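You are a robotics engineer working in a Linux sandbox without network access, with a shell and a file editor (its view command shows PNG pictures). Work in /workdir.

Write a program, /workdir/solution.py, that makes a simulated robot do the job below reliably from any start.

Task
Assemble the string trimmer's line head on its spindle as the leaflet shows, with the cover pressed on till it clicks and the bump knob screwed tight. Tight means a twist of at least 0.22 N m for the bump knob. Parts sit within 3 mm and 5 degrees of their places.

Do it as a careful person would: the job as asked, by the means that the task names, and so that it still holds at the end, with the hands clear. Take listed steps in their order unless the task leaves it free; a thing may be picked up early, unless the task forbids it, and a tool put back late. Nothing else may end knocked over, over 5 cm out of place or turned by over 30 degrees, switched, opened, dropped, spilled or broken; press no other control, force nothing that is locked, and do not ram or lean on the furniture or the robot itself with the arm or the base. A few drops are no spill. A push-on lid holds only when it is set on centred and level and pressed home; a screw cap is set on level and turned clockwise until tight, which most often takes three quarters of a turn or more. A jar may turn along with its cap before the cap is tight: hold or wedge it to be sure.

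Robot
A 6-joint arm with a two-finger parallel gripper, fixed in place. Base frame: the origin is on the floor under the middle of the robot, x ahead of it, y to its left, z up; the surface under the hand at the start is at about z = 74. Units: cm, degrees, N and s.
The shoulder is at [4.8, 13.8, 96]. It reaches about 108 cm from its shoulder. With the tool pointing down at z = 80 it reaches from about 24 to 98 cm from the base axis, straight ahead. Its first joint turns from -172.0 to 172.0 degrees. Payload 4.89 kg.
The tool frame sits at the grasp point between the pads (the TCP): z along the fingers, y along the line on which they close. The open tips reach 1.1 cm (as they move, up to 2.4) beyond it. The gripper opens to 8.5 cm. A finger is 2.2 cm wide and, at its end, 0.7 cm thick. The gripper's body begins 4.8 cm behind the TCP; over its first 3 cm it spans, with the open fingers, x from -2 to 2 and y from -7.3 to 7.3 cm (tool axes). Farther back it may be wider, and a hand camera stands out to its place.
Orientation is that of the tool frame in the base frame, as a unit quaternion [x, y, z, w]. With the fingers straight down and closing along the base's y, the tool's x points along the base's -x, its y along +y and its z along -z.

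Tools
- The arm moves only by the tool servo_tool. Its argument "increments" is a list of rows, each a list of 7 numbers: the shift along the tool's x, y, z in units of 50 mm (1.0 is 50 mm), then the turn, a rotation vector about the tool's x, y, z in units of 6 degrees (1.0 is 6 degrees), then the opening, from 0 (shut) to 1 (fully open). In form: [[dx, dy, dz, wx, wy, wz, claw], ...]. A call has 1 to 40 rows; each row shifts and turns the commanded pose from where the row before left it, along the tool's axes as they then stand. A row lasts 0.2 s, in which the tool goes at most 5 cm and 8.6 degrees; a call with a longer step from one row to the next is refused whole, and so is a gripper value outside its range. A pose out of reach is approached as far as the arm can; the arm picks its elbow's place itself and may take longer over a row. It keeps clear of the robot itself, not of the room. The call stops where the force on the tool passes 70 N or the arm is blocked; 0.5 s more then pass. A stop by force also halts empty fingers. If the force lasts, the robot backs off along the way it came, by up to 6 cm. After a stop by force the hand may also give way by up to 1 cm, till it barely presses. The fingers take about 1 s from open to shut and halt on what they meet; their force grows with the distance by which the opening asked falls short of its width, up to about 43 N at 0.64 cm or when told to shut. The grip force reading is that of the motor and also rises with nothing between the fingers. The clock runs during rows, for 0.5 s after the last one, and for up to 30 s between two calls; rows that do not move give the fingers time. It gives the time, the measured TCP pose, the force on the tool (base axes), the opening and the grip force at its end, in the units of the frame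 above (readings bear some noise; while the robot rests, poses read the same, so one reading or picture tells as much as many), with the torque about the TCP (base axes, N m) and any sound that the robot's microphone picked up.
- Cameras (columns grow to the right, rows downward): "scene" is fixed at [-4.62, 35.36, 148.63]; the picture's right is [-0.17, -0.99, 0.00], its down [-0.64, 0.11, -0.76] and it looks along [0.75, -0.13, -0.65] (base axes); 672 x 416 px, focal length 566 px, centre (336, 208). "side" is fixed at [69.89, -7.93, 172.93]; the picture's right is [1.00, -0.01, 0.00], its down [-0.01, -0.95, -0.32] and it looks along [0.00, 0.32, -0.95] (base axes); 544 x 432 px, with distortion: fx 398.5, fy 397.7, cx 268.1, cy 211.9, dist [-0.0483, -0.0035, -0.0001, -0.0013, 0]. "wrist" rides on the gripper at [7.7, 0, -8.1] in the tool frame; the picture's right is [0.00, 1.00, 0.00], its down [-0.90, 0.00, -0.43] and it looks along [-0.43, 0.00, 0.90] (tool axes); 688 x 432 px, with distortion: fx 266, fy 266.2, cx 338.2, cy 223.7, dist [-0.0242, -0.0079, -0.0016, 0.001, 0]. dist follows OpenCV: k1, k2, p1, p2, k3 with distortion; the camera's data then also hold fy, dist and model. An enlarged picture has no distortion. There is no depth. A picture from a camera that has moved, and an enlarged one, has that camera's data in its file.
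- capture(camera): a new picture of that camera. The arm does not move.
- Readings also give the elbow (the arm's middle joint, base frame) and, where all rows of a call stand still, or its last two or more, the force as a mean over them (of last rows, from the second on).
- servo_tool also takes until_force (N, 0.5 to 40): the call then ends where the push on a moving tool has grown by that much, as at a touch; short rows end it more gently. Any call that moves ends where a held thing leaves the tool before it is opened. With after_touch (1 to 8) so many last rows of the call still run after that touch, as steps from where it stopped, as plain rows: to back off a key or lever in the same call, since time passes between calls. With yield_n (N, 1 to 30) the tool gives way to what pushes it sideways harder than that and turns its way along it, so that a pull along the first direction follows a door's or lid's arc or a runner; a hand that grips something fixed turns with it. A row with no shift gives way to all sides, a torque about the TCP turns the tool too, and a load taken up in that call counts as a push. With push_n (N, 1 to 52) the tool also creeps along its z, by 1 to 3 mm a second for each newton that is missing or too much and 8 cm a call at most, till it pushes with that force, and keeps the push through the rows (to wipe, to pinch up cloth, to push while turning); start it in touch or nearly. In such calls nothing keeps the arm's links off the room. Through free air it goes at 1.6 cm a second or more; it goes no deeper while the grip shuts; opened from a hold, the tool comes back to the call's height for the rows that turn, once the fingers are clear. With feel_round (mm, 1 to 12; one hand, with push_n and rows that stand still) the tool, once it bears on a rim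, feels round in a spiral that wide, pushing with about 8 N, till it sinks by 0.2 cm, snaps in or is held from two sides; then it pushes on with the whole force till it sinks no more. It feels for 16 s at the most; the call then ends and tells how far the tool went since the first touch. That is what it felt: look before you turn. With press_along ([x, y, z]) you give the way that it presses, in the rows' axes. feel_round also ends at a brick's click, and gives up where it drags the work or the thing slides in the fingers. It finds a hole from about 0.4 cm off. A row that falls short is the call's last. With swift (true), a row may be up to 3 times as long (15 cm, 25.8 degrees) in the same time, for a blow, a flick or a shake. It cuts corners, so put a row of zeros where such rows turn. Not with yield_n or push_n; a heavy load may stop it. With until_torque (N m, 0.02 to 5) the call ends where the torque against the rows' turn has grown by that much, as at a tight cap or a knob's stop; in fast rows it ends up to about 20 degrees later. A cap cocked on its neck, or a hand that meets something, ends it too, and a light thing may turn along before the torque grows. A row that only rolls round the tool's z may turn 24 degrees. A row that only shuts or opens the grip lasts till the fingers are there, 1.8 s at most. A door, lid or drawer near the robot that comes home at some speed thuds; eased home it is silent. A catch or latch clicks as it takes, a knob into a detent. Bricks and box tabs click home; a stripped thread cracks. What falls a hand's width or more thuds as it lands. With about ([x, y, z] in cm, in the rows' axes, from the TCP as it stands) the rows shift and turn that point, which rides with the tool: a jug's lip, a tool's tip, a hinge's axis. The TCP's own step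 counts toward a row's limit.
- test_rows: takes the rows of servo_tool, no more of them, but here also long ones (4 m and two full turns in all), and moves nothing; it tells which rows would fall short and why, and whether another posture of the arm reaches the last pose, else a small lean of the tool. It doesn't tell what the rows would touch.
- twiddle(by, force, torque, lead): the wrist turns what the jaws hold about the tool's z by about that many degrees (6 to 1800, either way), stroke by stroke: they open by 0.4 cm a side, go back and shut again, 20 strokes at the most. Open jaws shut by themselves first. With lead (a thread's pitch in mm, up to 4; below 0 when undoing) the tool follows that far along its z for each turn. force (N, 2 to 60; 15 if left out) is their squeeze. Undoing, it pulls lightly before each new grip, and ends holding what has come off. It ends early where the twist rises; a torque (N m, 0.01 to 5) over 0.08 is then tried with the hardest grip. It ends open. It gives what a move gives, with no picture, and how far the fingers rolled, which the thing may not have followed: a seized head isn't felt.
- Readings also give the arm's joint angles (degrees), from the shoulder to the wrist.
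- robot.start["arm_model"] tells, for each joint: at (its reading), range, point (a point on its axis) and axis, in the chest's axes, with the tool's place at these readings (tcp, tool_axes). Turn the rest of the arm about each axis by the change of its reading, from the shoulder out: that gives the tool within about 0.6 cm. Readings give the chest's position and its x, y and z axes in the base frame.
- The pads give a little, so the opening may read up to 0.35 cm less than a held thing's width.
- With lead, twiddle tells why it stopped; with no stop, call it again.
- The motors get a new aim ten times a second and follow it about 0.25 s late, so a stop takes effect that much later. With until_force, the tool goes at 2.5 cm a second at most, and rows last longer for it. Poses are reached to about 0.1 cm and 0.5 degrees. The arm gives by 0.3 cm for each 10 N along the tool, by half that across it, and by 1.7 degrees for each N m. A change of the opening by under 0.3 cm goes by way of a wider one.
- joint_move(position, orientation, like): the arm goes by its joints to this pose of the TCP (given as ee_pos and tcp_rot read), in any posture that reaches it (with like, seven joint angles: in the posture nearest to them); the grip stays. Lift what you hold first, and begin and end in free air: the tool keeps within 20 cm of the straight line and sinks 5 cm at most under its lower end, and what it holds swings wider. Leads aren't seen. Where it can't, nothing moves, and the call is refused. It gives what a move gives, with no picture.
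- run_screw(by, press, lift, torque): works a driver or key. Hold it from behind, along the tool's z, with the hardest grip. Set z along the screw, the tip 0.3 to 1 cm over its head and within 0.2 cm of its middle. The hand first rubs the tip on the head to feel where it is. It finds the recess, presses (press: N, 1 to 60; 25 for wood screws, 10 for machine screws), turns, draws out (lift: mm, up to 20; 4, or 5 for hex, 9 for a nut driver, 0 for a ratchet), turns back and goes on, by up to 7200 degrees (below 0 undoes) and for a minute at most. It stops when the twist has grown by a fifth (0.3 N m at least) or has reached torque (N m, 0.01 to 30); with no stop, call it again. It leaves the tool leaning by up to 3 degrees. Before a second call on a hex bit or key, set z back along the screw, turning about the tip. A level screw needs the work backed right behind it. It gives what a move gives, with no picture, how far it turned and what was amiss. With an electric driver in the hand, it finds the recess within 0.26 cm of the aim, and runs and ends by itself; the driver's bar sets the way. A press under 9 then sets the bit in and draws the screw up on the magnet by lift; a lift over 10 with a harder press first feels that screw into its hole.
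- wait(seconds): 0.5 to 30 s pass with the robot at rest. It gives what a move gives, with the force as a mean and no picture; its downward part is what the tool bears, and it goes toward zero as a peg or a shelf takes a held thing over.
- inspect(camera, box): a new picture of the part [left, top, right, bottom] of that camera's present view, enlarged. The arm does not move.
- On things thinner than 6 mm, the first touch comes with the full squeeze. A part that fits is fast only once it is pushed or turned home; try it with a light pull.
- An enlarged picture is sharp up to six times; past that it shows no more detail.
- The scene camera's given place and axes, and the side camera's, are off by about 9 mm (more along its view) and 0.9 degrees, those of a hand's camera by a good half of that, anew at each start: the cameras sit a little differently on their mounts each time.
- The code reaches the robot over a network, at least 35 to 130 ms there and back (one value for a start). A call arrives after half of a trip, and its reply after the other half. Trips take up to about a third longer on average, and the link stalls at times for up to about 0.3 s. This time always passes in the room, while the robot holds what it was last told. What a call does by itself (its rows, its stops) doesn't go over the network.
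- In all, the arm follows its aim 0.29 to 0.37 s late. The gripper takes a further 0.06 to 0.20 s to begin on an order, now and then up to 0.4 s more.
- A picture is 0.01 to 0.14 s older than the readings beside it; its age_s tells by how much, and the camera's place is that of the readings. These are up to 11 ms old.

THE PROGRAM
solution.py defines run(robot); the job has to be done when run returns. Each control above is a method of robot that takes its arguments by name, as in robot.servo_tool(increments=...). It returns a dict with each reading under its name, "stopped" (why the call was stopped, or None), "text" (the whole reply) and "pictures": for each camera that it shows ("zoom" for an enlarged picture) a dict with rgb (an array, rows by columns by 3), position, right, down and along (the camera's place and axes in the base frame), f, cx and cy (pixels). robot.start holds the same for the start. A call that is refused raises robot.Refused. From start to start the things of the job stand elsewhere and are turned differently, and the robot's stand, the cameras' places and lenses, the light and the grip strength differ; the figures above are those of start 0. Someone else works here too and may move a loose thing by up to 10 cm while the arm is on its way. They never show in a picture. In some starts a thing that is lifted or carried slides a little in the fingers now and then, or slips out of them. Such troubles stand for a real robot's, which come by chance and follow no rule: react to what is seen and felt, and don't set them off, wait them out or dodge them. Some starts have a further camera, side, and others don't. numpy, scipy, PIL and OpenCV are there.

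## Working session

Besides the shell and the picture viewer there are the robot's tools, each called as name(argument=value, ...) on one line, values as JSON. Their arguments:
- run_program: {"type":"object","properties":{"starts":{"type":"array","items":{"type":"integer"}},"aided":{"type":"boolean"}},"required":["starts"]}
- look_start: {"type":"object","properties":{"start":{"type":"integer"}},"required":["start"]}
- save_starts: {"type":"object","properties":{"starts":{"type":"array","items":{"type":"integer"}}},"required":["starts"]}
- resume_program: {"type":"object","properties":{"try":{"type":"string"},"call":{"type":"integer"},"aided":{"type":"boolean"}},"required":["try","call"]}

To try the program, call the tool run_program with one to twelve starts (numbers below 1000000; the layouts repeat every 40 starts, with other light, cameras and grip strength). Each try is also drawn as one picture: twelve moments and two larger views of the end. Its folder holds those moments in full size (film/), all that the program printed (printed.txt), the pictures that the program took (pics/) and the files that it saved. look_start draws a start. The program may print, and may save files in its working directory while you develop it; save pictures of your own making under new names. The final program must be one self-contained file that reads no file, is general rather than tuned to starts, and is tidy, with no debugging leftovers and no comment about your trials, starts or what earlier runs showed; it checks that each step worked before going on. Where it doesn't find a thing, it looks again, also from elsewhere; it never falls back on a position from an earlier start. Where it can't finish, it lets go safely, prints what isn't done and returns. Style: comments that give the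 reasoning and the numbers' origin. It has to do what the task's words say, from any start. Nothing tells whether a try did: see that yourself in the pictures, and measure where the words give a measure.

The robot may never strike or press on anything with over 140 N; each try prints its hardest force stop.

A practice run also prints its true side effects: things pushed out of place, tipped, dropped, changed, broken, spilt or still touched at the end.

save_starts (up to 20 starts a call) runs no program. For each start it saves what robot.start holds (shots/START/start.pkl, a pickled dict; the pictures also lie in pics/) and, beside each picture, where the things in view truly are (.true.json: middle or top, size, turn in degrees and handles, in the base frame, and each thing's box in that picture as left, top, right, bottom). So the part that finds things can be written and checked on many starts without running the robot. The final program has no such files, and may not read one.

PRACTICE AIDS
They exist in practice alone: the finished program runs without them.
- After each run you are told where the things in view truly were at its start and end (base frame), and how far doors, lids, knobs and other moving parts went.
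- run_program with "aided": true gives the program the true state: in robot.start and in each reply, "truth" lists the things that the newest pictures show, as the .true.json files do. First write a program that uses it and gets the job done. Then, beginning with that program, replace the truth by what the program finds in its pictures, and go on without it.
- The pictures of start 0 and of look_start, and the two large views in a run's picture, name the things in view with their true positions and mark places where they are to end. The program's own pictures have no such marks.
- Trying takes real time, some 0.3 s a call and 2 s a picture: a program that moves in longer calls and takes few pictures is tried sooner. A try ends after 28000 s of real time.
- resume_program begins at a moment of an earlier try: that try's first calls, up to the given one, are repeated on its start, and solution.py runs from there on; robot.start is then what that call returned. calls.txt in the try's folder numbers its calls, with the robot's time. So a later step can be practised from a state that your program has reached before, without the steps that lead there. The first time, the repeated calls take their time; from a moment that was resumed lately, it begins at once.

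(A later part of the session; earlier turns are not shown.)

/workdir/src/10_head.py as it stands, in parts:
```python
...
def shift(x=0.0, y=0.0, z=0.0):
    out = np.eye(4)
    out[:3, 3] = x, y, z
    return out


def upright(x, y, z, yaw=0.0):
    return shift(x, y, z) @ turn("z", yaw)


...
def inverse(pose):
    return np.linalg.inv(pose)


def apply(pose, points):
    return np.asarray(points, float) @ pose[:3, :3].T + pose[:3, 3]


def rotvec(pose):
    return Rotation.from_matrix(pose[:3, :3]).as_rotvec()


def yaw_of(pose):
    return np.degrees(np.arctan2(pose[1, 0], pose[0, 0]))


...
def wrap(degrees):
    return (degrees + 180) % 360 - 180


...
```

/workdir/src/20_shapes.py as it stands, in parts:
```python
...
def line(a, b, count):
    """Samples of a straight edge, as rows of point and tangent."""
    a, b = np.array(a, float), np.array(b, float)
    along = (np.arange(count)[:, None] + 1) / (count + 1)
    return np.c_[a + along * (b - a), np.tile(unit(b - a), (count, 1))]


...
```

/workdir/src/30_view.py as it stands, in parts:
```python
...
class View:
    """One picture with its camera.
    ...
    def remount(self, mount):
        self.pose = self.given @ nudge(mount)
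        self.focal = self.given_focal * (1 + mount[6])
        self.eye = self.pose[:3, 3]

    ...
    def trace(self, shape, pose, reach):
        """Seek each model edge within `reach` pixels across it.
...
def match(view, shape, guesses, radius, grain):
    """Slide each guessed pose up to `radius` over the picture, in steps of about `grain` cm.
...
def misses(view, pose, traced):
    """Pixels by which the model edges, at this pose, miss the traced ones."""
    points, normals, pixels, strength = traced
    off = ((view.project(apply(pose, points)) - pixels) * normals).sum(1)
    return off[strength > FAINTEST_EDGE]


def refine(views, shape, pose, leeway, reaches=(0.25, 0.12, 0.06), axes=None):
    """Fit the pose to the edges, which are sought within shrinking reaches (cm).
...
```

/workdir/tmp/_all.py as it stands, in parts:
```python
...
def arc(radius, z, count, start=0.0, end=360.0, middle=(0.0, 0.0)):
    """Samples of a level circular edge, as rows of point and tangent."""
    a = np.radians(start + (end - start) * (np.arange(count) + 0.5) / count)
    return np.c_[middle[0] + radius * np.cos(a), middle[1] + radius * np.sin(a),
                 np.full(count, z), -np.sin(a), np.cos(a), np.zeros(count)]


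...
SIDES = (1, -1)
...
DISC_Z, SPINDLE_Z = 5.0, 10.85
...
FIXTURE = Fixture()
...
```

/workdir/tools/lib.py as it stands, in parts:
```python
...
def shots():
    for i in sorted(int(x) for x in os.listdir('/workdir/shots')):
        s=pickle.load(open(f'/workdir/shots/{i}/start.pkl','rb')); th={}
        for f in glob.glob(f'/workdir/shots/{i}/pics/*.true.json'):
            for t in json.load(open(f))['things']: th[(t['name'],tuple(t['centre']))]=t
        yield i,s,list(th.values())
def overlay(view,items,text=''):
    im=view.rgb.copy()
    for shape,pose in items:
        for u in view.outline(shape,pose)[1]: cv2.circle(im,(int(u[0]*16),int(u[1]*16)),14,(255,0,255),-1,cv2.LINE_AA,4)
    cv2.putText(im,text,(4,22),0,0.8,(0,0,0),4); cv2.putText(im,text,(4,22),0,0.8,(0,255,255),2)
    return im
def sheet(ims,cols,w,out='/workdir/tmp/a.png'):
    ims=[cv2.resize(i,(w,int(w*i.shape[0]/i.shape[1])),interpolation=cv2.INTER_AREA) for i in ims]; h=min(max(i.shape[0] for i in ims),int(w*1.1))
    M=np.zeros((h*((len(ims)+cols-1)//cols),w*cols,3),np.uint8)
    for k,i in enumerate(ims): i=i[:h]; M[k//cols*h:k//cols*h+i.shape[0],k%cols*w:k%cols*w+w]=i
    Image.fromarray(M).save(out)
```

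View /workdir/tmp/a.png

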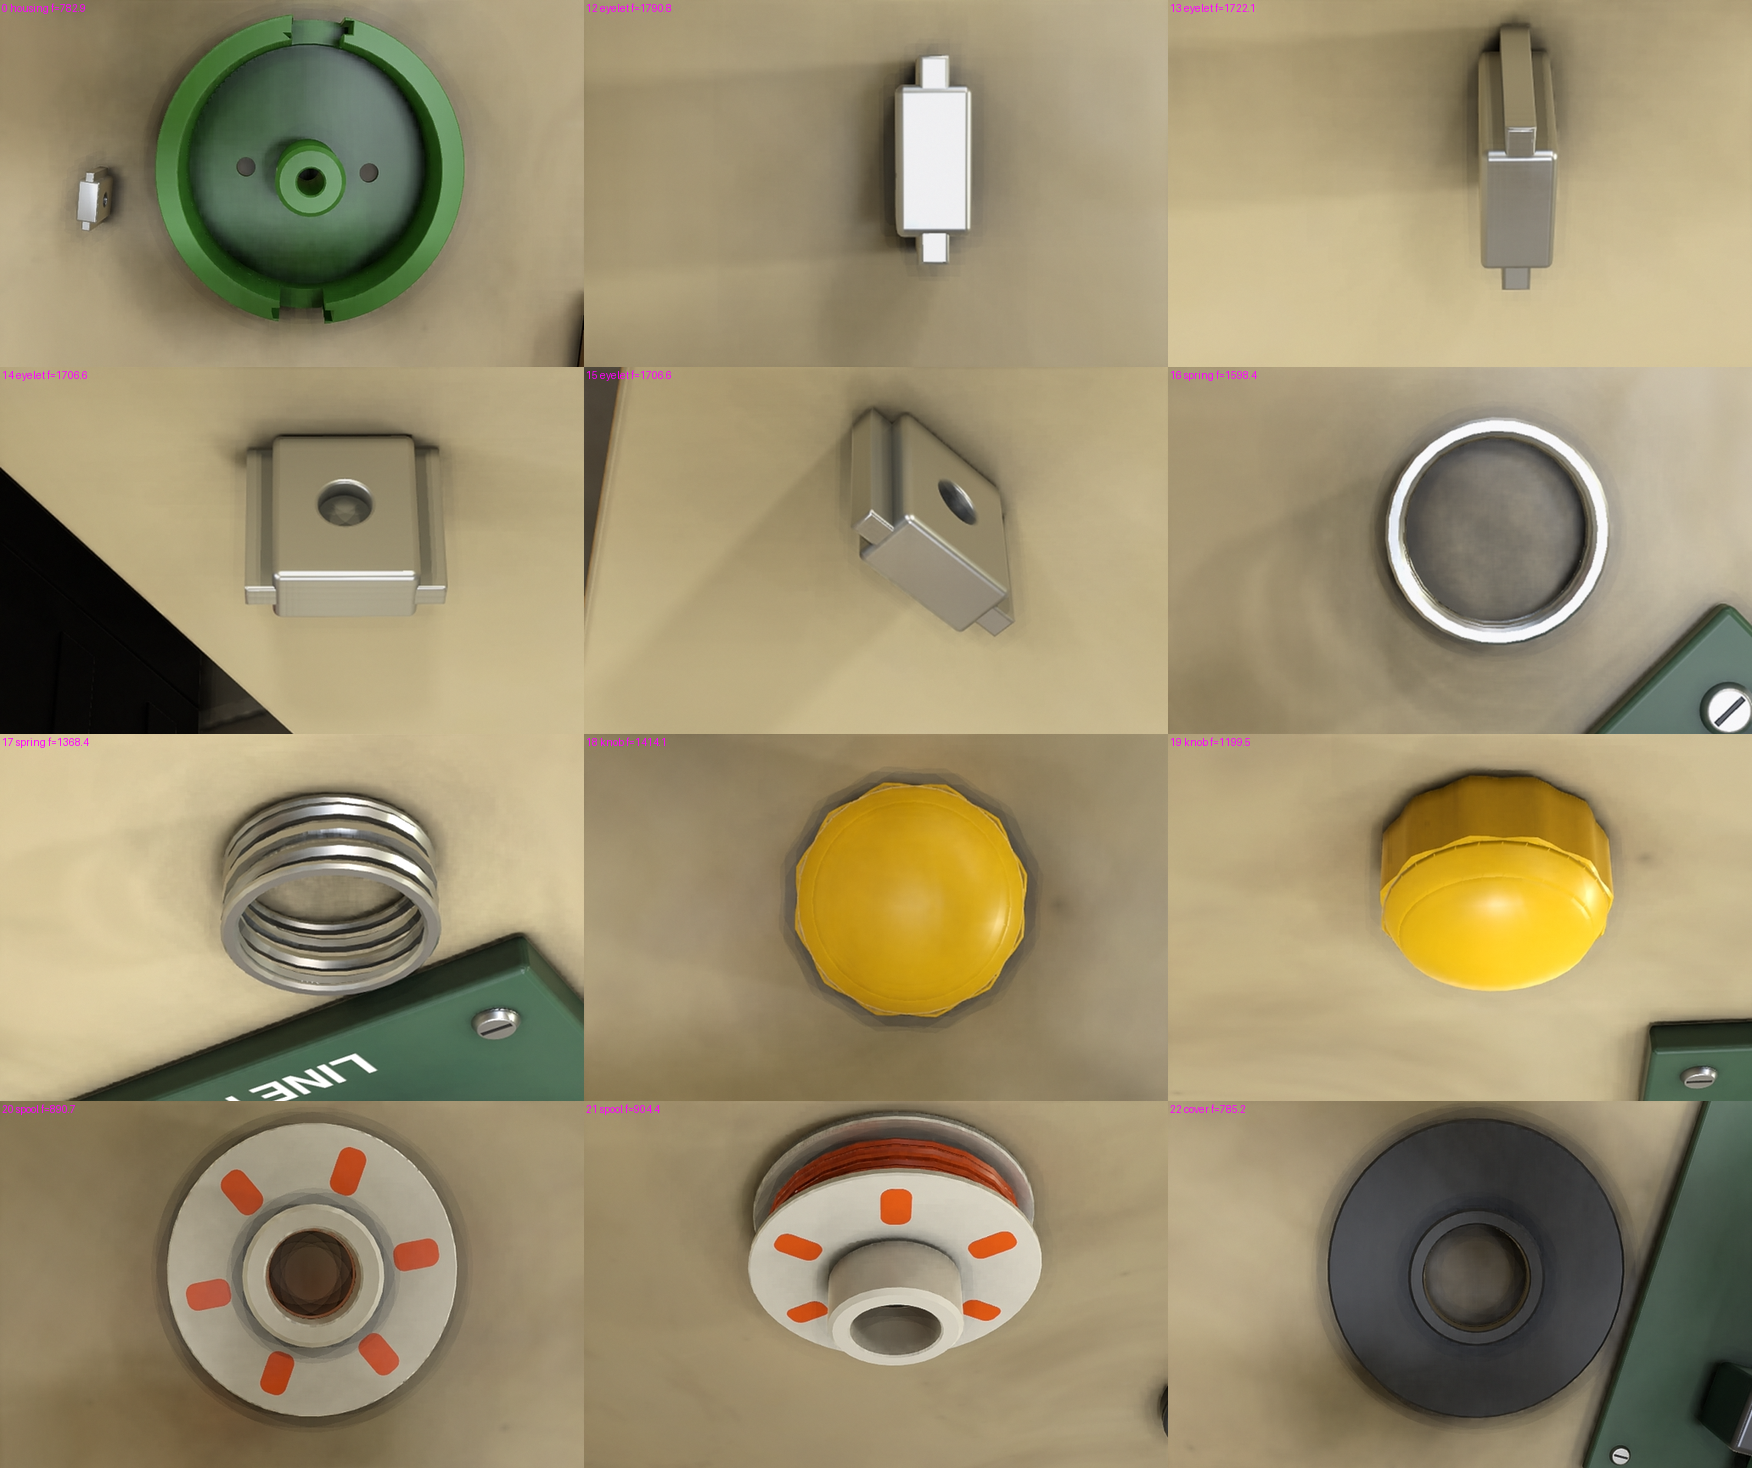

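```bash
cd /workdir && cat > src/25_parts.py <<'EOF'

class Part(Shape):
    """A loose part, with its origin in the middle of its foot.

    The fingers close on `width` with their tips `tips` above the foot, having come down
    open by `opening`. A keyed part is held across its x axis, a round one anyhow.
    `seat` is the height of its foot above the bench in the finished head.
    """

    def __init__(self, name, radius, height, width, tips, opening, seat, keyed=False, **shape):
        super().__init__(**shape)
        self.name, self.radius, self.height, self.keyed = name, radius, height, keyed
        self.width, self.tips, self.opening, self.seat = width, tips, opening, seat
        self.middle = np.array([0, 0, height / 2])


SLOT_RADIUS, RIM_Z = 5.0, 3.2       # the slots lie on the housing's x axis, the pin holes on y

HOUSING = Part(
    "housing", radius=5.4, height=4.2, width=2.4, tips=1.7, opening=4.8, seat=DISC_Z, keyed=True,
    rings=[(4.6, 5.4, 0, RIM_Z), (0.46, 4.7, 0, 0.4), (0.46, 1.2, 0, 4.05), (0.46, 1.04, 0, 4.2)],
    edges=[arc(r, RIM_Z, 32, a, a + 152) for r in (4.6, 5.4) for a in (14, 194)]
    + [arc(r, 1.2, 6, a, a + 16) for r in (4.6, 5.4) for a in (-8, 172)]
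    + [line((s * 4.52, t * 0.86, RIM_Z), (s * 4.8, t * 0.86, RIM_Z), 4) for s, t in CORNERS]
    + [line((s * x, t * 0.86, 1.2), (s * x, t * 0.86, RIM_Z), 6)
       for s, t in CORNERS for x in (4.52, 5.33)]
    + [arc(0.37, 0.4, 20, middle=(0, s * 2.4)) for s in SIDES]
    + [arc(1.04, 4.2, 20), arc(1.2, 4.05, 20), arc(0.46, 4.1, 16)],
    barrels=[(1.2, 1.0, 3.8, 6), (5.4, 0.5, RIM_Z, 4)])

EYELET = Part(
    "eyelet", radius=1.15, height=2.0, width=0.8, tips=1.1, opening=2.6, seat=6.2, keyed=True,
    boxes=[((-0.4, -0.8, 0), (0.4, 0.8, 2)), ((-0.16, -1.1, 0), (0.16, 1.1, 2))],
    edges=[edge for z in (0.015, 1.985) for s in SIDES for edge in (
        line((s * 0.39, -0.8, z), (s * 0.39, 0.8, z), 14),
        line((-0.16, s * 1.1, z), (0.16, s * 1.1, z), 5))]
    + [edge for s, t in CORNERS for edge in (
        line((s * 0.16, t * 1.1, 0), (s * 0.16, t * 1.1, 2), 8),
        line((s * 0.39, t * 0.79, 0), (s * 0.39, t * 0.79, 2), 8))]
    + [edge for z in (0, 2) for s, t in CORNERS for edge in (
        line((s * 0.16, t * 0.8, z), (s * 0.16, t * 1.1, z), 4),
        line((s * 0.16, t * 0.8, z), (s * 0.4, t * 0.8, z), 3))])

SPRING = Part(
    "spring", radius=1.75, height=1.4, width=3.45, tips=0.3, opening=5.2, seat=5.4,
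    rings=[(1.43, 1.73, 0, 1.33)],
    edges=[arc(r, z, 40) for r in (1.43, 1.73) for z in (0.07, 1.33)],
    barrels=[(1.73, 0.1, 1.3, 4)])

SPOOL = Part(
    "spool", radius=4.2, height=4.0, width=3.8, tips=2.5, opening=6.0, seat=5.8,
    rings=[(1.3, 4.2, 0, 0.2), (1.3, 3.7, 0, 2.1), (1.3, 4.2, 2.0, 2.2), (1.3, 1.9, 0, 3.8),
           (1.3, 1.7, 0, 4.0)],
    edges=[arc(4.2, 2.18, 64), arc(4.2, 0.02, 40), arc(1.9, 3.8, 32), arc(1.7, 4.0, 32),
           arc(1.27, 4.0, 32)],
    barrels=[(1.9, 2.2, 3.8, 5)])

COVER = Part(
    "cover", radius=5.85, height=2.0, width=5.05, tips=1.15, opening=7.2, seat=7.6,
    rings=[(2.05, 5.85, 0, 0.85), (2.05, 2.5, 0, 2.0)],
    edges=[arc(5.85, 0.85, 80), arc(5.85, 0.0, 64), arc(2.5, 2.0, 40), arc(2.05, 2.0, 40)])

KNOB = Part(
    "knob", radius=2.1, height=2.3, width=4.1, tips=0.3, opening=6.2, seat=9.8,
    rings=[(0, 2.04, 0, 1.45), (0, 1.6, 0, 1.9)],
    edges=[arc(2.04, 0.0, 60), arc(2.04, 1.45, 60)],
    barrels=[(2.04, 0, 1.45, 5)], dome=(2.0, 1.45, 0.85))

EOF
cat > tools/t_parts.py <<'EOF'
exec(open('/workdir/tools/lib.py').read())
sz={}
for i,s,th in shots():
    for t in th: sz.setdefault(t['name'],set()).add(tuple(t['size']))
print(sz)
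L=pickle.load(open('/workdir/runs/004_start0/log.pkl','rb'))
m=np.array([-0.5685,0.1354,-0.2517,-0.0073,-0.0025,0.0035,-0.005])
G=dict(housing=(HOUSING,49.9,53.3,-137),eyelet=(EYELET,43.3,29.8,-74),spring=(SPRING,58.6,25,0),knob=(KNOB,67.5,11.9,0),spool=(SPOOL,80.5,3.8,0),cover=(COVER,84,23.7,0))
ims=[]
import time
for k,e in enumerate(L):
    if e['tag'] in G:
        part,x,y,yaw=G[e['tag']]; v=View(e['pic'],m); t=time.time()
        g=[upright(x+.5,y-.4,74,a) for a in (range(0,180,6) if part.keyed else [0])]
        p,sc=match(v,part,g,1.5,0.05); t1=time.time()
        q,sh=refine([v],part,p,(0.5,0.5,0,0,0,10*part.keyed))
        print(k,e['tag'],p[:2,3],round(yaw_of(p),1),round(sc,2),q[:3,3],round(yaw_of(q),1),round(sh,2),round(t1-t,2),round(time.time()-t1,2))
        if k not in(3,9,14):ims.append(overlay(v,[(part,q)]))
sheet(ims,3,600)
EOF
python tools/t_parts.py
```

```text
Traceback (most recent call last):
  File "/workdir/tools/t_parts.py", line 4, in <module>
    for t in th: sz.setdefault(t['name'],set()).add(tuple(t['size']))
                                                          ~^^^^^^^^
KeyError: 'size'
```

View /workdir/tmp/a.png

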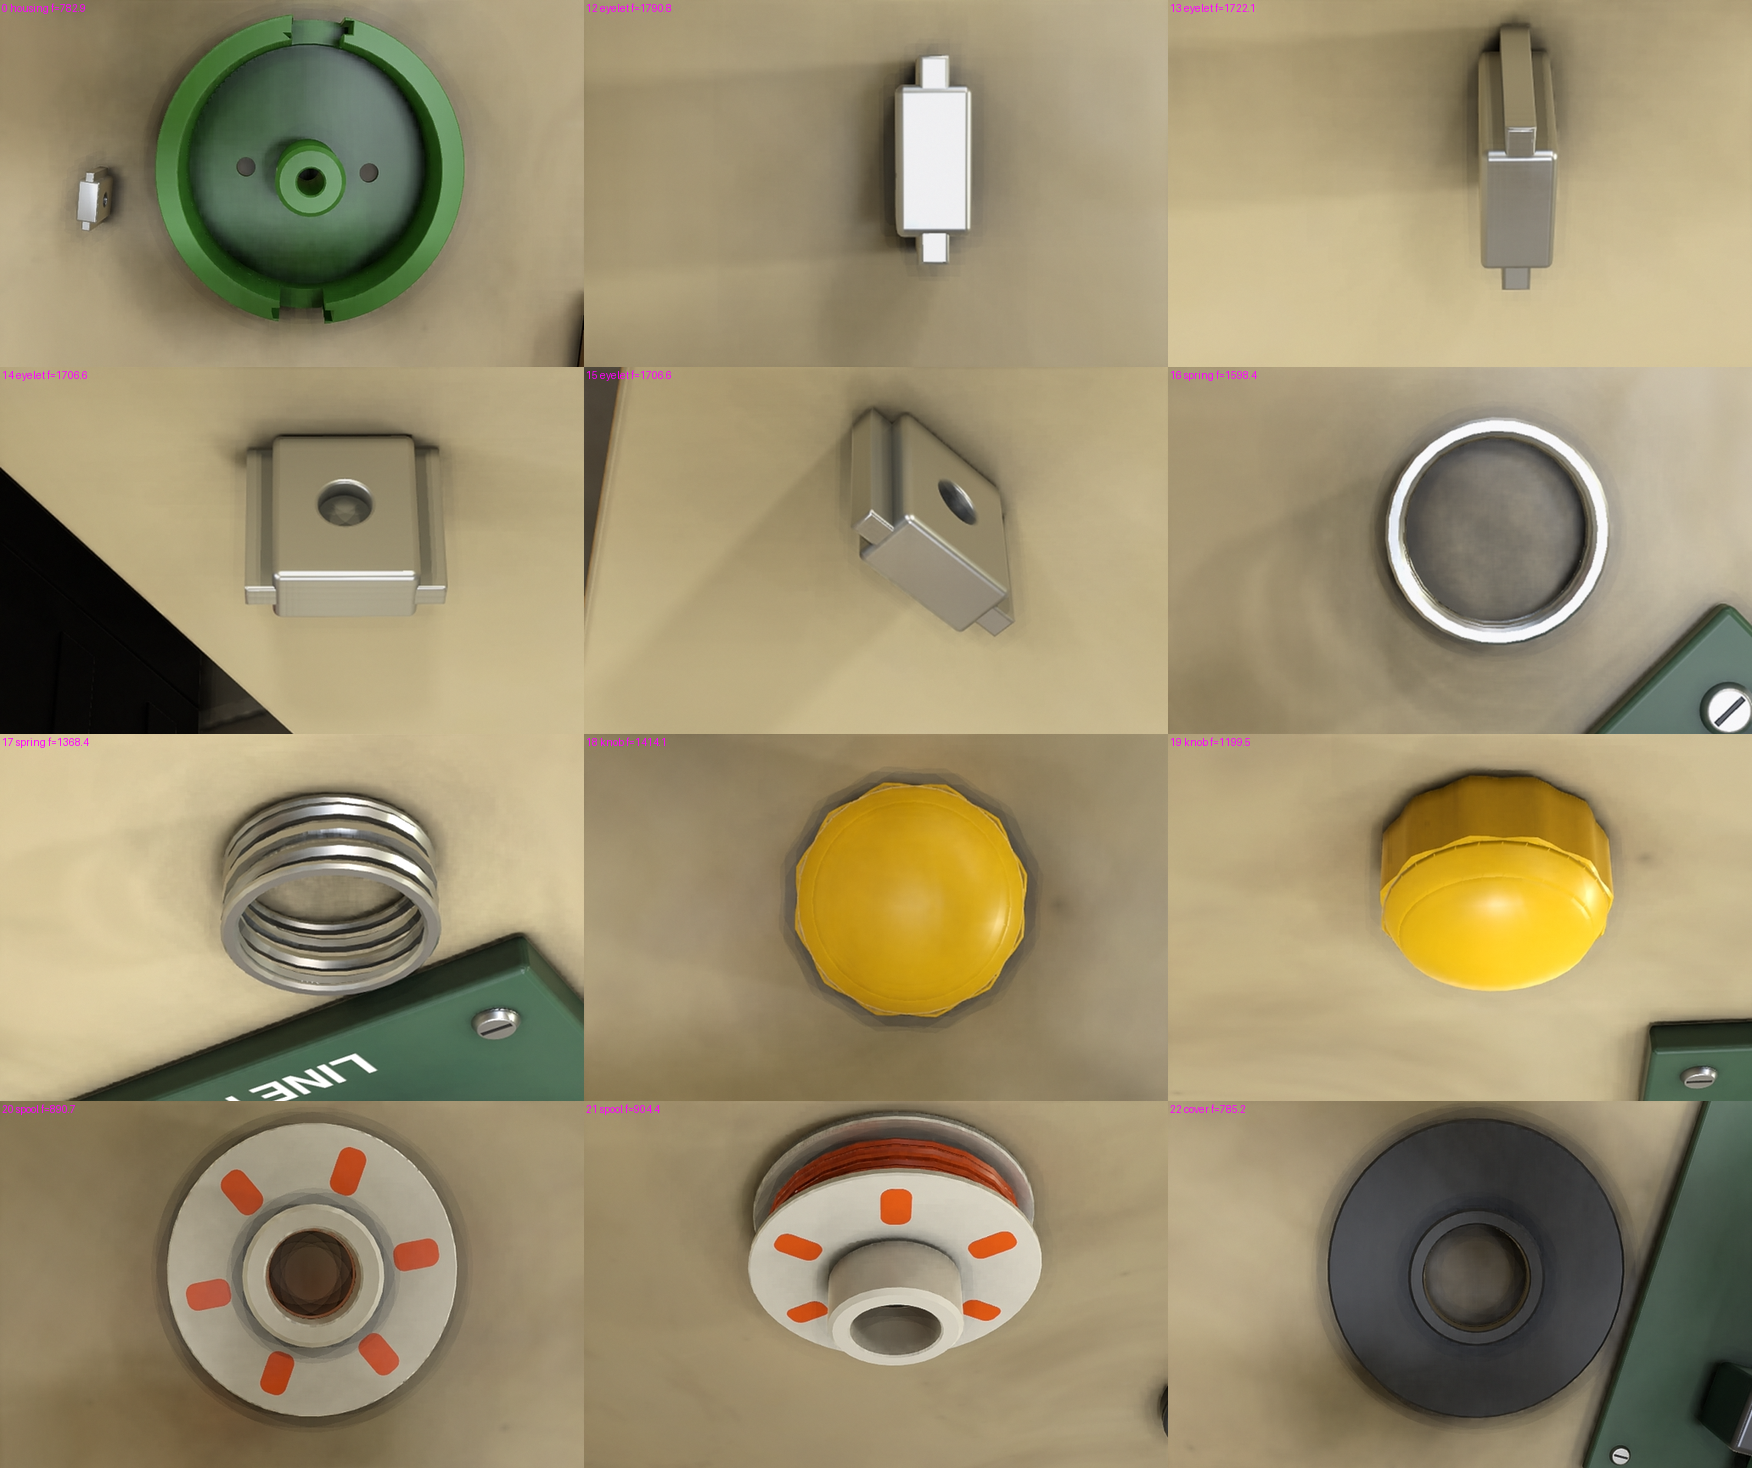

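```bash
cd /workdir && sed -i "s/tuple(t\['size'\])/tuple(t.get('size',()))/" tools/t_parts.py && python tools/t_parts.py
```

```text
{'line head housing': {(10.8, 10.8, 4.2)}, 'line eyelet': {(0.8, 2.2, 2.0)}, 'feed spring': {(3.5, 3.5, 1.4)}, 'wound line spool': {(8.4, 8.4, 4.0)}, 'spool cover': {(11.7, 11.7, 2.0)}, 'bump knob': {(4.2, 4.2, 2.3)}, 'throttle cable guide': {(2.4, 1.2, 1.8)}, 'stop switch': {(2.0, 2.2, 1.8)}, 'vibration damper': {(1.8, 1.8, 1.9)}, 'handle thumb screw': {(2.2, 2.2, 3.4)}, 'screw block': {(12.0, 4.4, 2.6)}, 'lower handle shell': {(21.3, 12.3, 2.2)}, 'leaflet': {(42.0, 19.3, 26.5)}, 'right bar clamp release button': {()}, 'bar clamp': {(11.0, 5.3, 45.2)}, 'right bar clamp sliding jaw': {()}, 'left bar clamp release button': {()}, 'left bar clamp sliding jaw': {()}}
0 housing [49.862 53.184] 42.0 0.85 [49.83  53.183 74.   ] 42.3 0.89 0.15 0.01
3 housing [49.818 53.226] 42.0 0.69 [49.843 53.233 74.   ] 42.4 0.96 0.15 0.02
6 housing [49.776 53.214] 42.0 0.64 [49.736 53.201 74.   ] 42.2 0.62 0.15 0.01
9 housing [49.98  53.032] 42.0 0.43 [49.921 53.128 74.   ] 42.2 0.6 0.14 0.02
12 eyelet [43.235 29.717] 108.0 0.78 [43.244 29.79  74.   ] 106.0 0.61 0.03 0.01
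13 eyelet [43.137 29.678] 108.0 0.73 [43.124 29.667 74.   ] 106.3 0.94 0.03 0.01
14 eyelet [43.173 29.946] 108.0 0.69 [43.207 29.911 74.   ] 107.0 0.94 0.03 0.01
15 eyelet [43.165 29.8  ] 108.0 0.63 [43.164 29.782 74.   ] 105.7 0.92 0.03 0.01
16 spring [58.536 24.891] 0.0 0.76 [58.498 24.876 74.   ] 0.0 0.81 0.02 0.01
17 spring [58.334 24.842] 0.0 0.7 [58.391 24.853 74.   ] 0.0 0.88 0.02 0.01
18 knob [67.463 11.783] 0.0 0.82 [67.471 11.803 74.   ] 0.0 0.65 0.02 0.01
19 knob [67.299 11.641] 0.0 0.78 [67.284 11.672 74.   ] 0.0 0.71 0.02 0.01
20 spool [80.471  3.634] 0.0 0.83 [80.489  3.613 74.   ] 0.0 0.61 0.06 0.01
21 spool [80.368  3.595] 0.0 0.72 [80.377  3.576 74.   ] 0.0 0.55 0.06 0.01
22 cover [83.944 23.57 ] 0.0 0.9 [83.946 23.587 74.   ] 0.0 0.98 0.1 0.01
23 cover [84.07  23.361] 0.0 0.59 [84.052 23.474 74.   ] 0.0 0.74 0.09 0.01
```

View /workdir/tmp/a.png

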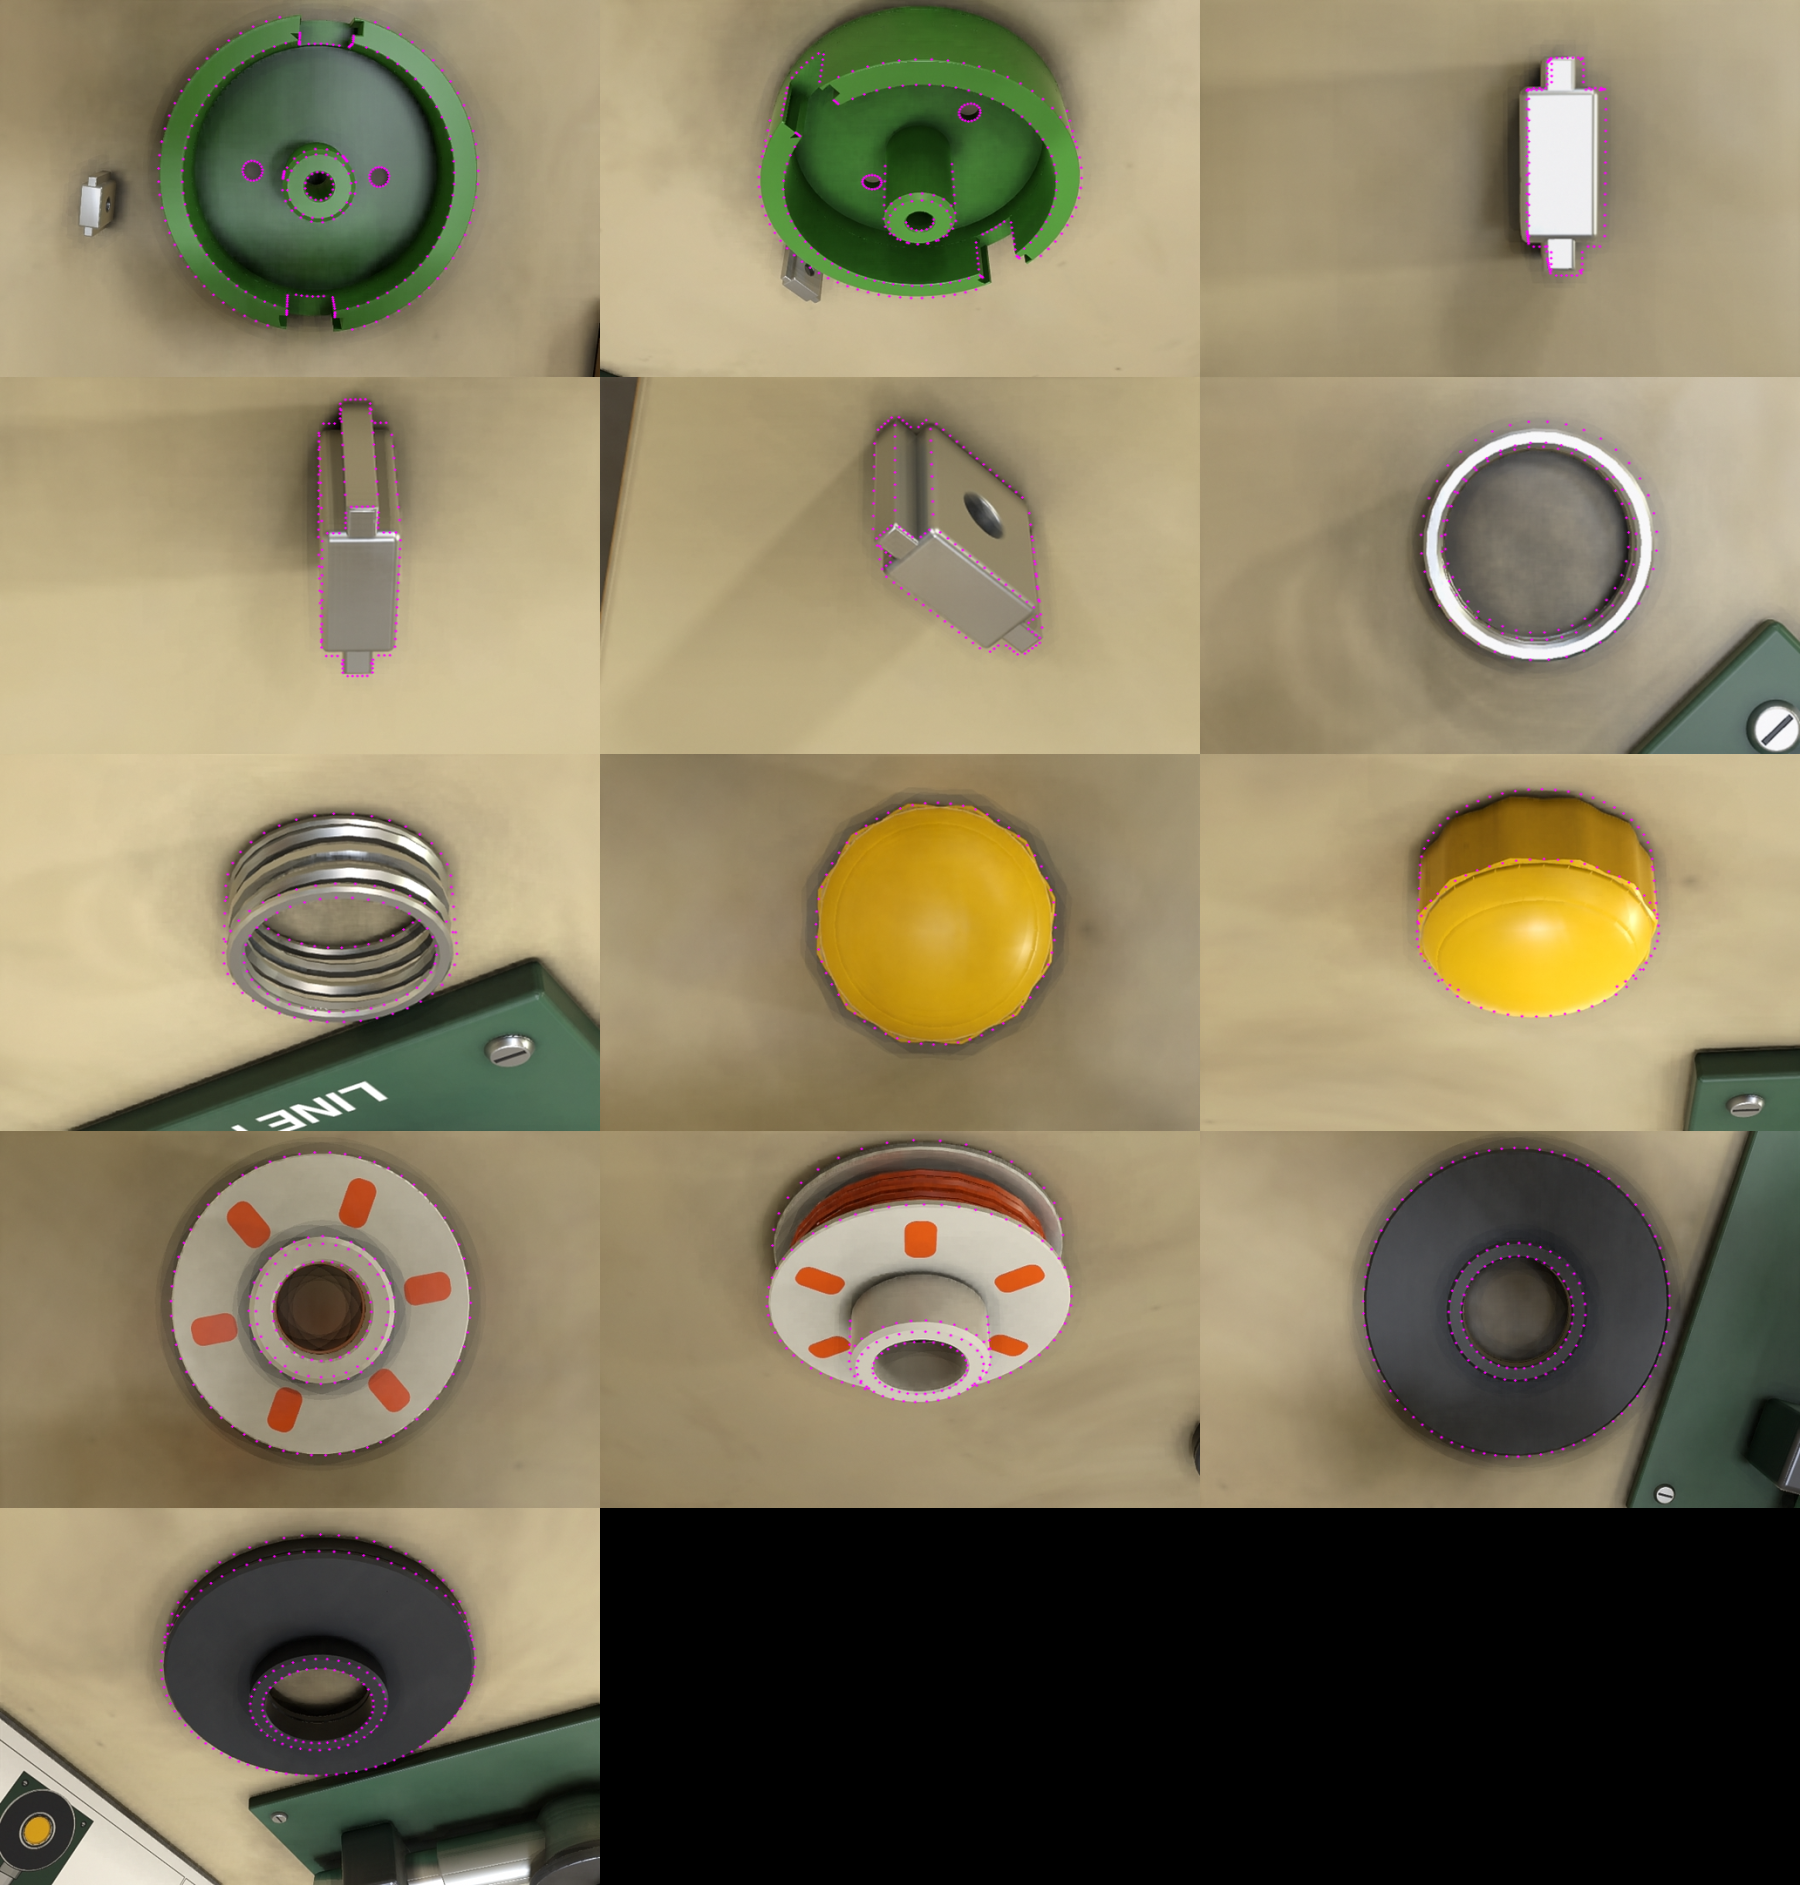

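```bash
cd /workdir && cat > tools/t_joint.py <<'EOF'
exec(open('/workdir/tools/lib.py').read())
fx=pickle.load(open('/workdir/tmp/fix.pkl','rb'))
for i,s,th in shots():
    for t in th:
        if t['name']=='leaflet': print(i,t,apply(inverse(fx[i]),t['centre']),wrap(t['yaw']-yaw_of(fx[i])))
L=pickle.load(open('/workdir/runs/004_start0/log.pkl','rb'))
F=[e for e in pickle.load(open('/workdir/runs/003_start0/log.pkl','rb')) if e['tag']!='full']
m=np.array([-0.5685,0.1354,-0.2517,-0.0073,-0.0025,0.0035,-0.005])
G=dict(housing=(HOUSING,49.83,53.18,42.3),eyelet=(EYELET,43.2,29.8,106),spring=(SPRING,58.5,24.87,0),knob=(KNOB,67.45,11.8,0),spool=(SPOOL,80.47,3.6,0),cover=(COVER,83.95,23.58,0))
items=[(FIXTURE,[View(e['pic'],m) for e in F],[68.56,27.46,44.7])]
for k,g in G.items(): items.append((g[0],[View(e['pic'],m) for e in L if e['tag']==k],list(g[1:])))
def joint(items,fixf,fixz):
    x=np.r_[m,74,np.concatenate([i[2] for i in items])]
    for span in (8,5,3,2):
        def poses(x):
            for sh,vs,_ in items:
                for v in vs: v.remount(x[:7])
            return [upright(x[8+3*k],x[9+3*k],x[7],x[10+3*k]) for k in range(len(items))]
        tr=[[v.trace(sh,p,span) for v in vs] for (sh,vs,_),p in zip(items,poses(x))]
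        x0=x.copy()
        def res(x):
            return np.r_[np.concatenate([misses(v,p,t) for (sh,vs,_),p,ts in zip(items,poses(x),tr) for v,t in zip(vs,ts)]),(x-x0)*.01]
        def res2(x):
            r=res(x); return np.r_[np.sign(r)*np.sqrt(np.log1p(r*r)),fixf*1e5*x[6],fixz*1e4*(x[7]-74)]
        r=least_squares(res2,x,method='lm'); x=r.x
    print(fixf,fixz,np.round(x[:8],4).tolist(),round(r.cost,1),len(r.fun),x[8:].reshape(-1,3)[:,:2].ravel())
for it in (items,items[:1],items[1:]):
  for ff in (0,1):
    for fz in (0,1): joint(it,ff,fz)
EOF
python tools/t_joint.py
```

```text
54 {'name': 'leaflet', 'centre': [87.0, -11.0, 87.3], 'size': [42.0, 19.3, 26.5], 'yaw': -88.0, 'tilt': 0, 'foot_top_z': [74.0, 100.5], 'box': [0, 66, 234, 336]} [26.361 -3.687 11.525] -87.81081216252392
0 0 [-0.5806, 0.2085, -0.42, -0.0046, -0.0019, 0.0018, 0.0031, 73.9028] 756.8 5694 [68.558 27.457 49.849 53.202 43.253 29.746 58.55  24.878 67.467 11.794 80.494  3.618 83.964 23.59 ]
0 1 [-0.5792, 0.288, -0.4654, -0.0035, -0.0021, 0.0025, 0.0017, 74.0] 820.9 5567 [68.558 27.454 49.867 53.2   43.252 29.751 58.548 24.85  67.497 11.807 80.529  3.642 83.977 23.599]
1 0 [-0.5799, 0.2016, -0.3364, -0.0049, -0.002, 0.002, 0.0, 73.9066] 770.0 5684 [68.558 27.457 49.851 53.201 43.252 29.745 58.543 24.879 67.468 11.793 80.498  3.62  83.964 23.591]
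1 1 [-0.572, 0.2806, -0.4181, -0.0037, -0.0024, 0.0031, 0.0, 74.0] 825.9 5564 [68.558 27.454 49.867 53.201 43.255 29.755 58.549 24.849 67.491 11.813 80.528  3.644 83.975 23.6  ]
0 0 [-0.5368, 0.2056, -0.4097, -0.0051, -0.0036, 0.0045, 0.0014, 73.9497] 202.1 3216 [68.558 27.457]
0 1 [-0.5292, 0.2269, -0.4504, -0.0051, -0.0039, 0.0053, 0.0011, 74.0] 232.7 3216 [68.558 27.457]
1 0 [-0.5358, 0.2038, -0.3644, -0.0051, -0.0036, 0.0044, 0.0, 73.9506] 203.7 3216 [68.558 27.457]
1 1 [-0.5285, 0.2249, -0.4132, -0.0051, -0.004, 0.0053, 0.0, 74.0] 233.0 3216 [68.558 27.457]
0 0 [-0.7135, 0.0252, -0.3771, -0.0121, 0.0047, -0.004, 0.0025, 73.8523] 449.0 2412 [49.849 53.204 43.207 29.736 58.501 24.832 67.472 11.772 80.491  3.605 83.952 23.626]
0 1 [-0.5187, 0.2, -0.2689, -0.0081, -0.0052, 0.0003, -0.0092, 74.0] 538.6 2362 [49.874 53.192 43.248 29.776 58.534 24.857 67.496 11.808 80.541  3.639 84.003 23.609]
1 0 [-0.7074, 0.023, -0.3279, -0.0123, 0.0045, -0.0042, 0.0, 73.8551] 447.6 2413 [49.849 53.203 43.208 29.737 58.501 24.834 67.469 11.768 80.491  3.605 83.953 23.626]
1 1 [-0.4997, 0.2472, -0.454, -0.0059, -0.0066, 0.0053, -0.0, 74.0] 531.8 2370 [49.875 53.194 43.258 29.769 58.55  24.868 67.5   11.81  80.543  3.642 84.003 23.606]
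```

```bash
cd /workdir && cat > tools/t_cam.py <<'EOF'
exec(open('/workdir/tools/lib.py').read())
def ee(r):
    p=shift(*r['ee_pos']); p[:3,:3]=Rotation.from_quat(r['tcp_rot']).as_matrix(); return p
for i,s,th in shots():
    if i%4==0:
        w=s['pictures']['wrist']; T=inverse(ee(s))@View(w).given; print(i,T[:3,3],np.degrees(rotvec(T)),w['f'],w['rgb'].shape,s['ee_pos'],s['tcp_rot'],s['chest position'],w.get('dist'))
L=[e for e in pickle.load(open('/workdir/runs/003_start0/log.pkl','rb')) if e['tag']=='fix']+pickle.load(open('/workdir/runs/004_start0/log.pkl','rb'))[::2]
N=shift(7.7,0,-8.06); N[:3,:3]=np.array([[0,1,0],[-0.90288,0,-0.4299],[-0.4299,0,0.90288]]).T
for e in L:
    T=View(e['pic']).given@inverse(N); E=ee(e['r'])
    print(e['tag'],E[:3,3],E[:3,3]-T[:3,3],np.degrees(rotvec(E@inverse(T))),e['r']['tcp_rot'],e['pic']['position'],e['pic']['right'])
EOF
python tools/t_cam.py
```

```text
0 [ 7.69 -0.05 -8.05] [-19.902 -20.023  88.377] 266.0 (432, 688, 3) [50.47, 17.17, 111.04] [0.0, 1.0, 0.0, 0.0] [0.01, 0.0, 96.0] [-0.024 -0.008 -0.002  0.001  0.   ]
4 [ 7.69 -0.1  -8.04] [-19.978 -19.964  88.461] 266.0 (432, 688, 3) [39.2, 28.19, 108.29] [0.0, 1.0, 0.0, 0.0] [0.01, 0.02, 96.01] [-0.024 -0.008 -0.002  0.001  0.   ]
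8 [ 7.7   0.04 -8.07] [-20.05  -19.993  88.383] 266.0 (432, 688, 3) [54.62, -6.8, 102.71] [0.0, 1.0, 0.0, 0.0] [0.01, 0.0, 96.0] [-0.024 -0.008 -0.002  0.001  0.   ]
12 [ 7.57  0.03 -8.02] [-19.92  -19.933  88.46 ] 266.0 (432, 688, 3) [16.94, 53.48, 109.69] [0.0, 1.0, 0.0, 0.0] [-0.0, -0.01, 96.0] [-0.024 -0.008 -0.002  0.001  0.   ]
16 [ 7.78 -0.04 -8.06] [-20.03  -19.974  88.267] 266.0 (432, 688, 3) [28.75, 32.62, 102.7] [0.0, 1.0, 0.0, 0.0] [0.01, 0.02, 96.0] [-0.024 -0.008 -0.002  0.001  0.   ]
40 [ 7.73 -0.08 -8.04] [-19.999 -19.956  88.39 ] 266.0 (432, 688, 3) [37.96, 35.88, 102.82] [0.0, 1.0, 0.0, 0.0] [0.01, -0.0, 96.0] [-0.024 -0.008 -0.002  0.001  0.   ]
44 [ 7.75 -0.05 -8.06] [-20.082 -20.054  88.384] 266.0 (432, 688, 3) [52.28, 20.19, 105.09] [0.0, 1.0, 0.0, 0.0] [0.01, 0.02, 96.01] [-0.024 -0.008 -0.002  0.001  0.   ]
48 [ 7.79  -0.056 -8.04 ] [-20.096 -19.896  88.364] 266.0 (432, 688, 3) [55.59, 6.88, 105.9] [0.0, 1.0, -0.001, 0.0] [0.02, -0.02, 96.0] [-0.024 -0.008 -0.002  0.001  0.   ]
52 [ 7.79  0.05 -8.05] [-20.071 -19.886  88.33 ] 266.0 (432, 688, 3) [50.13, 20.77, 113.17] [0.0, 1.0, 0.0, 0.0] [-0.01, -0.01, 96.0] [-0.024 -0.008 -0.002  0.001  0.   ]
56 [ 7.74  0.07 -8.07] [-19.966 -19.994  88.356] 266.0 (432, 688, 3) [56.22, -8.3, 111.53] [0.0, 1.0, 0.0, 0.0] [0.02, 0.01, 95.98] [-0.024 -0.008 -0.002  0.001  0.   ]
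fix [ 66.24  24.53 103.11] [0.032 0.088 0.017] [ 0.055 -0.015  0.129] [-0.384, 0.923, 0.0, 0.0] [ 60.77  19.   111.16] [-0.708  0.707 -0.001]
fix [ 65.46  26.33 103.47] [-0.014  0.099 -0.005] [ 0.006 -0.082 -0.077] [0.003, 1.0, -0.002, 0.001] [ 57.77  26.3  111.53] [ 0.005  1.    -0.004]
fix [ 66.79  28.27 101.33] [ 0.054  0.068 -0.027] [ 0.093  0.02  -0.064] [0.383, 0.924, 0.0, -0.001] [ 61.3   33.65 109.42] [ 0.707  0.708 -0.002]
fix [ 68.42  24.72 101.5 ] [0.014 0.096 0.023] [ 0.082 -0.079  0.006] [0.702, 0.706, 0.062, -0.062] [ 68.38  30.81 110.75] [ 1.     0.006 -0.001]
fix [72.57 26.55 97.17] [-0.028  0.111 -0.009] [0.089 0.036 0.009] [0.001, 0.991, 0.001, -0.132] [ 67.27  26.45 106.97] [0.002 1.    0.   ]
fix [ 68.57  23.95 101.34] [0.052 0.075 0.026] [ 0.048 -0.025  0.102] [0.709, -0.705, 0.0, -0.001] [ 68.54  16.17 109.37] [-1.    -0.004 -0.001]
fix [ 67.32  27.73 101.39] [ 0.047  0.068 -0.012] [ 0.117 -0.015 -0.028] [0.919, -0.385, 0.079, 0.034] [ 71.64  23.27 110.67] [-0.713 -0.702  0.003]
fix [67.95 26.05 95.65] [0.01  0.097 0.012] [ 0.038  0.039 -0.077] [-0.384, 0.923, -0.003, -0.001] [ 62.51  20.54 103.73] [-0.71   0.704 -0.006]
fix [61.59 19.57 95.26] [0.043 0.1   0.042] [-0.011 -0.102  0.002] [-0.375, 0.901, 0.084, 0.201] [54.23 12.09 99.25] [-0.71   0.705  0.002]
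fix [58.64 32.2  94.  ] [0.04  0.063 0.032] [ 0.123 -0.012 -0.052] [0.251, 0.933, -0.067, 0.25] [49.34 37.5  97.09] [ 0.501  0.866 -0.002]
housing [52.21 55.46 90.69] [ 0.     0.057 -0.012] [-0.008 -0.037  0.019] [-0.384, 0.919, -0.034, -0.083] [ 47.91  51.03 100.01] [-0.711  0.703  0.002]
slot [52.21 55.46 90.69] [-0.002  0.055 -0.014] [-0.021 -0.025  0.025] [-0.384, 0.919, -0.034, -0.083] [ 47.91  51.03 100.01] [-0.711  0.703  0.002]
slot [50.89 52.35 88.96] [ 0.021  0.078 -0.045] [ 0.126 -0.008 -0.024] [0.384, 0.924, 0.001, 0.0] [45.43 57.73 97.06] [0.709 0.706 0.   ]
housing [45.42 53.32 88.41] [0.055 0.096 0.024] [ 0.066 -0.037  0.102] [0.0, 0.976, -0.001, 0.218] [34.97 53.26 92.41] [ 0.002  1.    -0.003]
slot [45.42 53.32 88.41] [0.046 0.098 0.027] [ 0.066 -0.049  0.119] [0.0, 0.976, -0.001, 0.218] [34.98 53.26 92.41] [ 0.003  1.    -0.003]
slot [52.8  49.89 88.22] [ 0.004  0.096 -0.005] [ 0.085 -0.13   0.119] [0.886, -0.41, -0.196, -0.092] [59.5  41.86 92.27] [-0.764 -0.645  0.   ]
eyelet [47.6  31.18 81.96] [-0.045  0.083  0.039] [ 0.022 -0.166 -0.014] [-0.139, 0.982, -0.017, -0.129] [42.53 29.59 91.71] [-0.277  0.961  0.003]
eyelet [42.74 31.52 82.6 ] [ 0.036  0.025 -0.016] [ 0.149 -0.032  0.005] [0.573, 0.762, -0.182, 0.242] [39.67 42.01 84.73] [ 0.961  0.278 -0.001]
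spring [63.29 24.9  85.97] [-0.011  0.075  0.047] [ 0.051  0.047 -0.035] [0.005, 0.992, -0.003, -0.13] [57.93 24.95 95.69] [ 0.009  1.    -0.008]
knob [70.88 14.86 86.53] [-0.013  0.076  0.015] [0.034 0.058 0.011] [-0.339, 0.931, -0.046, -0.125] [66.82 11.39 96.32] [-0.643  0.766 -0.002]
spool [84.    6.59 88.07] [-0.002  0.096  0.001] [0.117 0.044 0.013] [-0.338, 0.932, -0.049, -0.121] [79.83  3.15 97.85] [-0.642  0.767 -0.012]
cover [85.7  26.57 91.34] [-0.001  0.058 -0.014] [ 0.01  -0.05   0.037] [-0.497, 0.861, -0.051, -0.09] [ 82.78  21.42 100.83] [-0.866  0.501  0.002]
hand [76.52 16.31 99.24] [ 75.479 -18.082 -39.837] [25.656 91.137  8.214] [0.977, -0.079, -0.162, -0.114] [ -4.62  35.36 148.63] [-0.169 -0.986  0.   ]
hand [76.56 16.45 99.24] [ 75.519 -17.942 -39.837] [25.264 91.321  8.542] [0.977, -0.075, -0.163, -0.113] [ -4.62  35.36 148.63] [-0.169 -0.986  0.   ]
hand [76.49 16.45 99.23] [ 0.031  0.103 -0.001] [ 0.062 -0.093  0.057] [0.977, -0.075, -0.163, -0.113] [ 86.1   13.52 104.06] [-0.185 -0.963 -0.195]
hand [76.49 16.44 99.23] [ 0.031  0.092 -0.001] [ 0.062 -0.093  0.06 ] [0.977, -0.075, -0.163, -0.113] [ 86.1   13.52 104.06] [-0.185 -0.963 -0.195]
```

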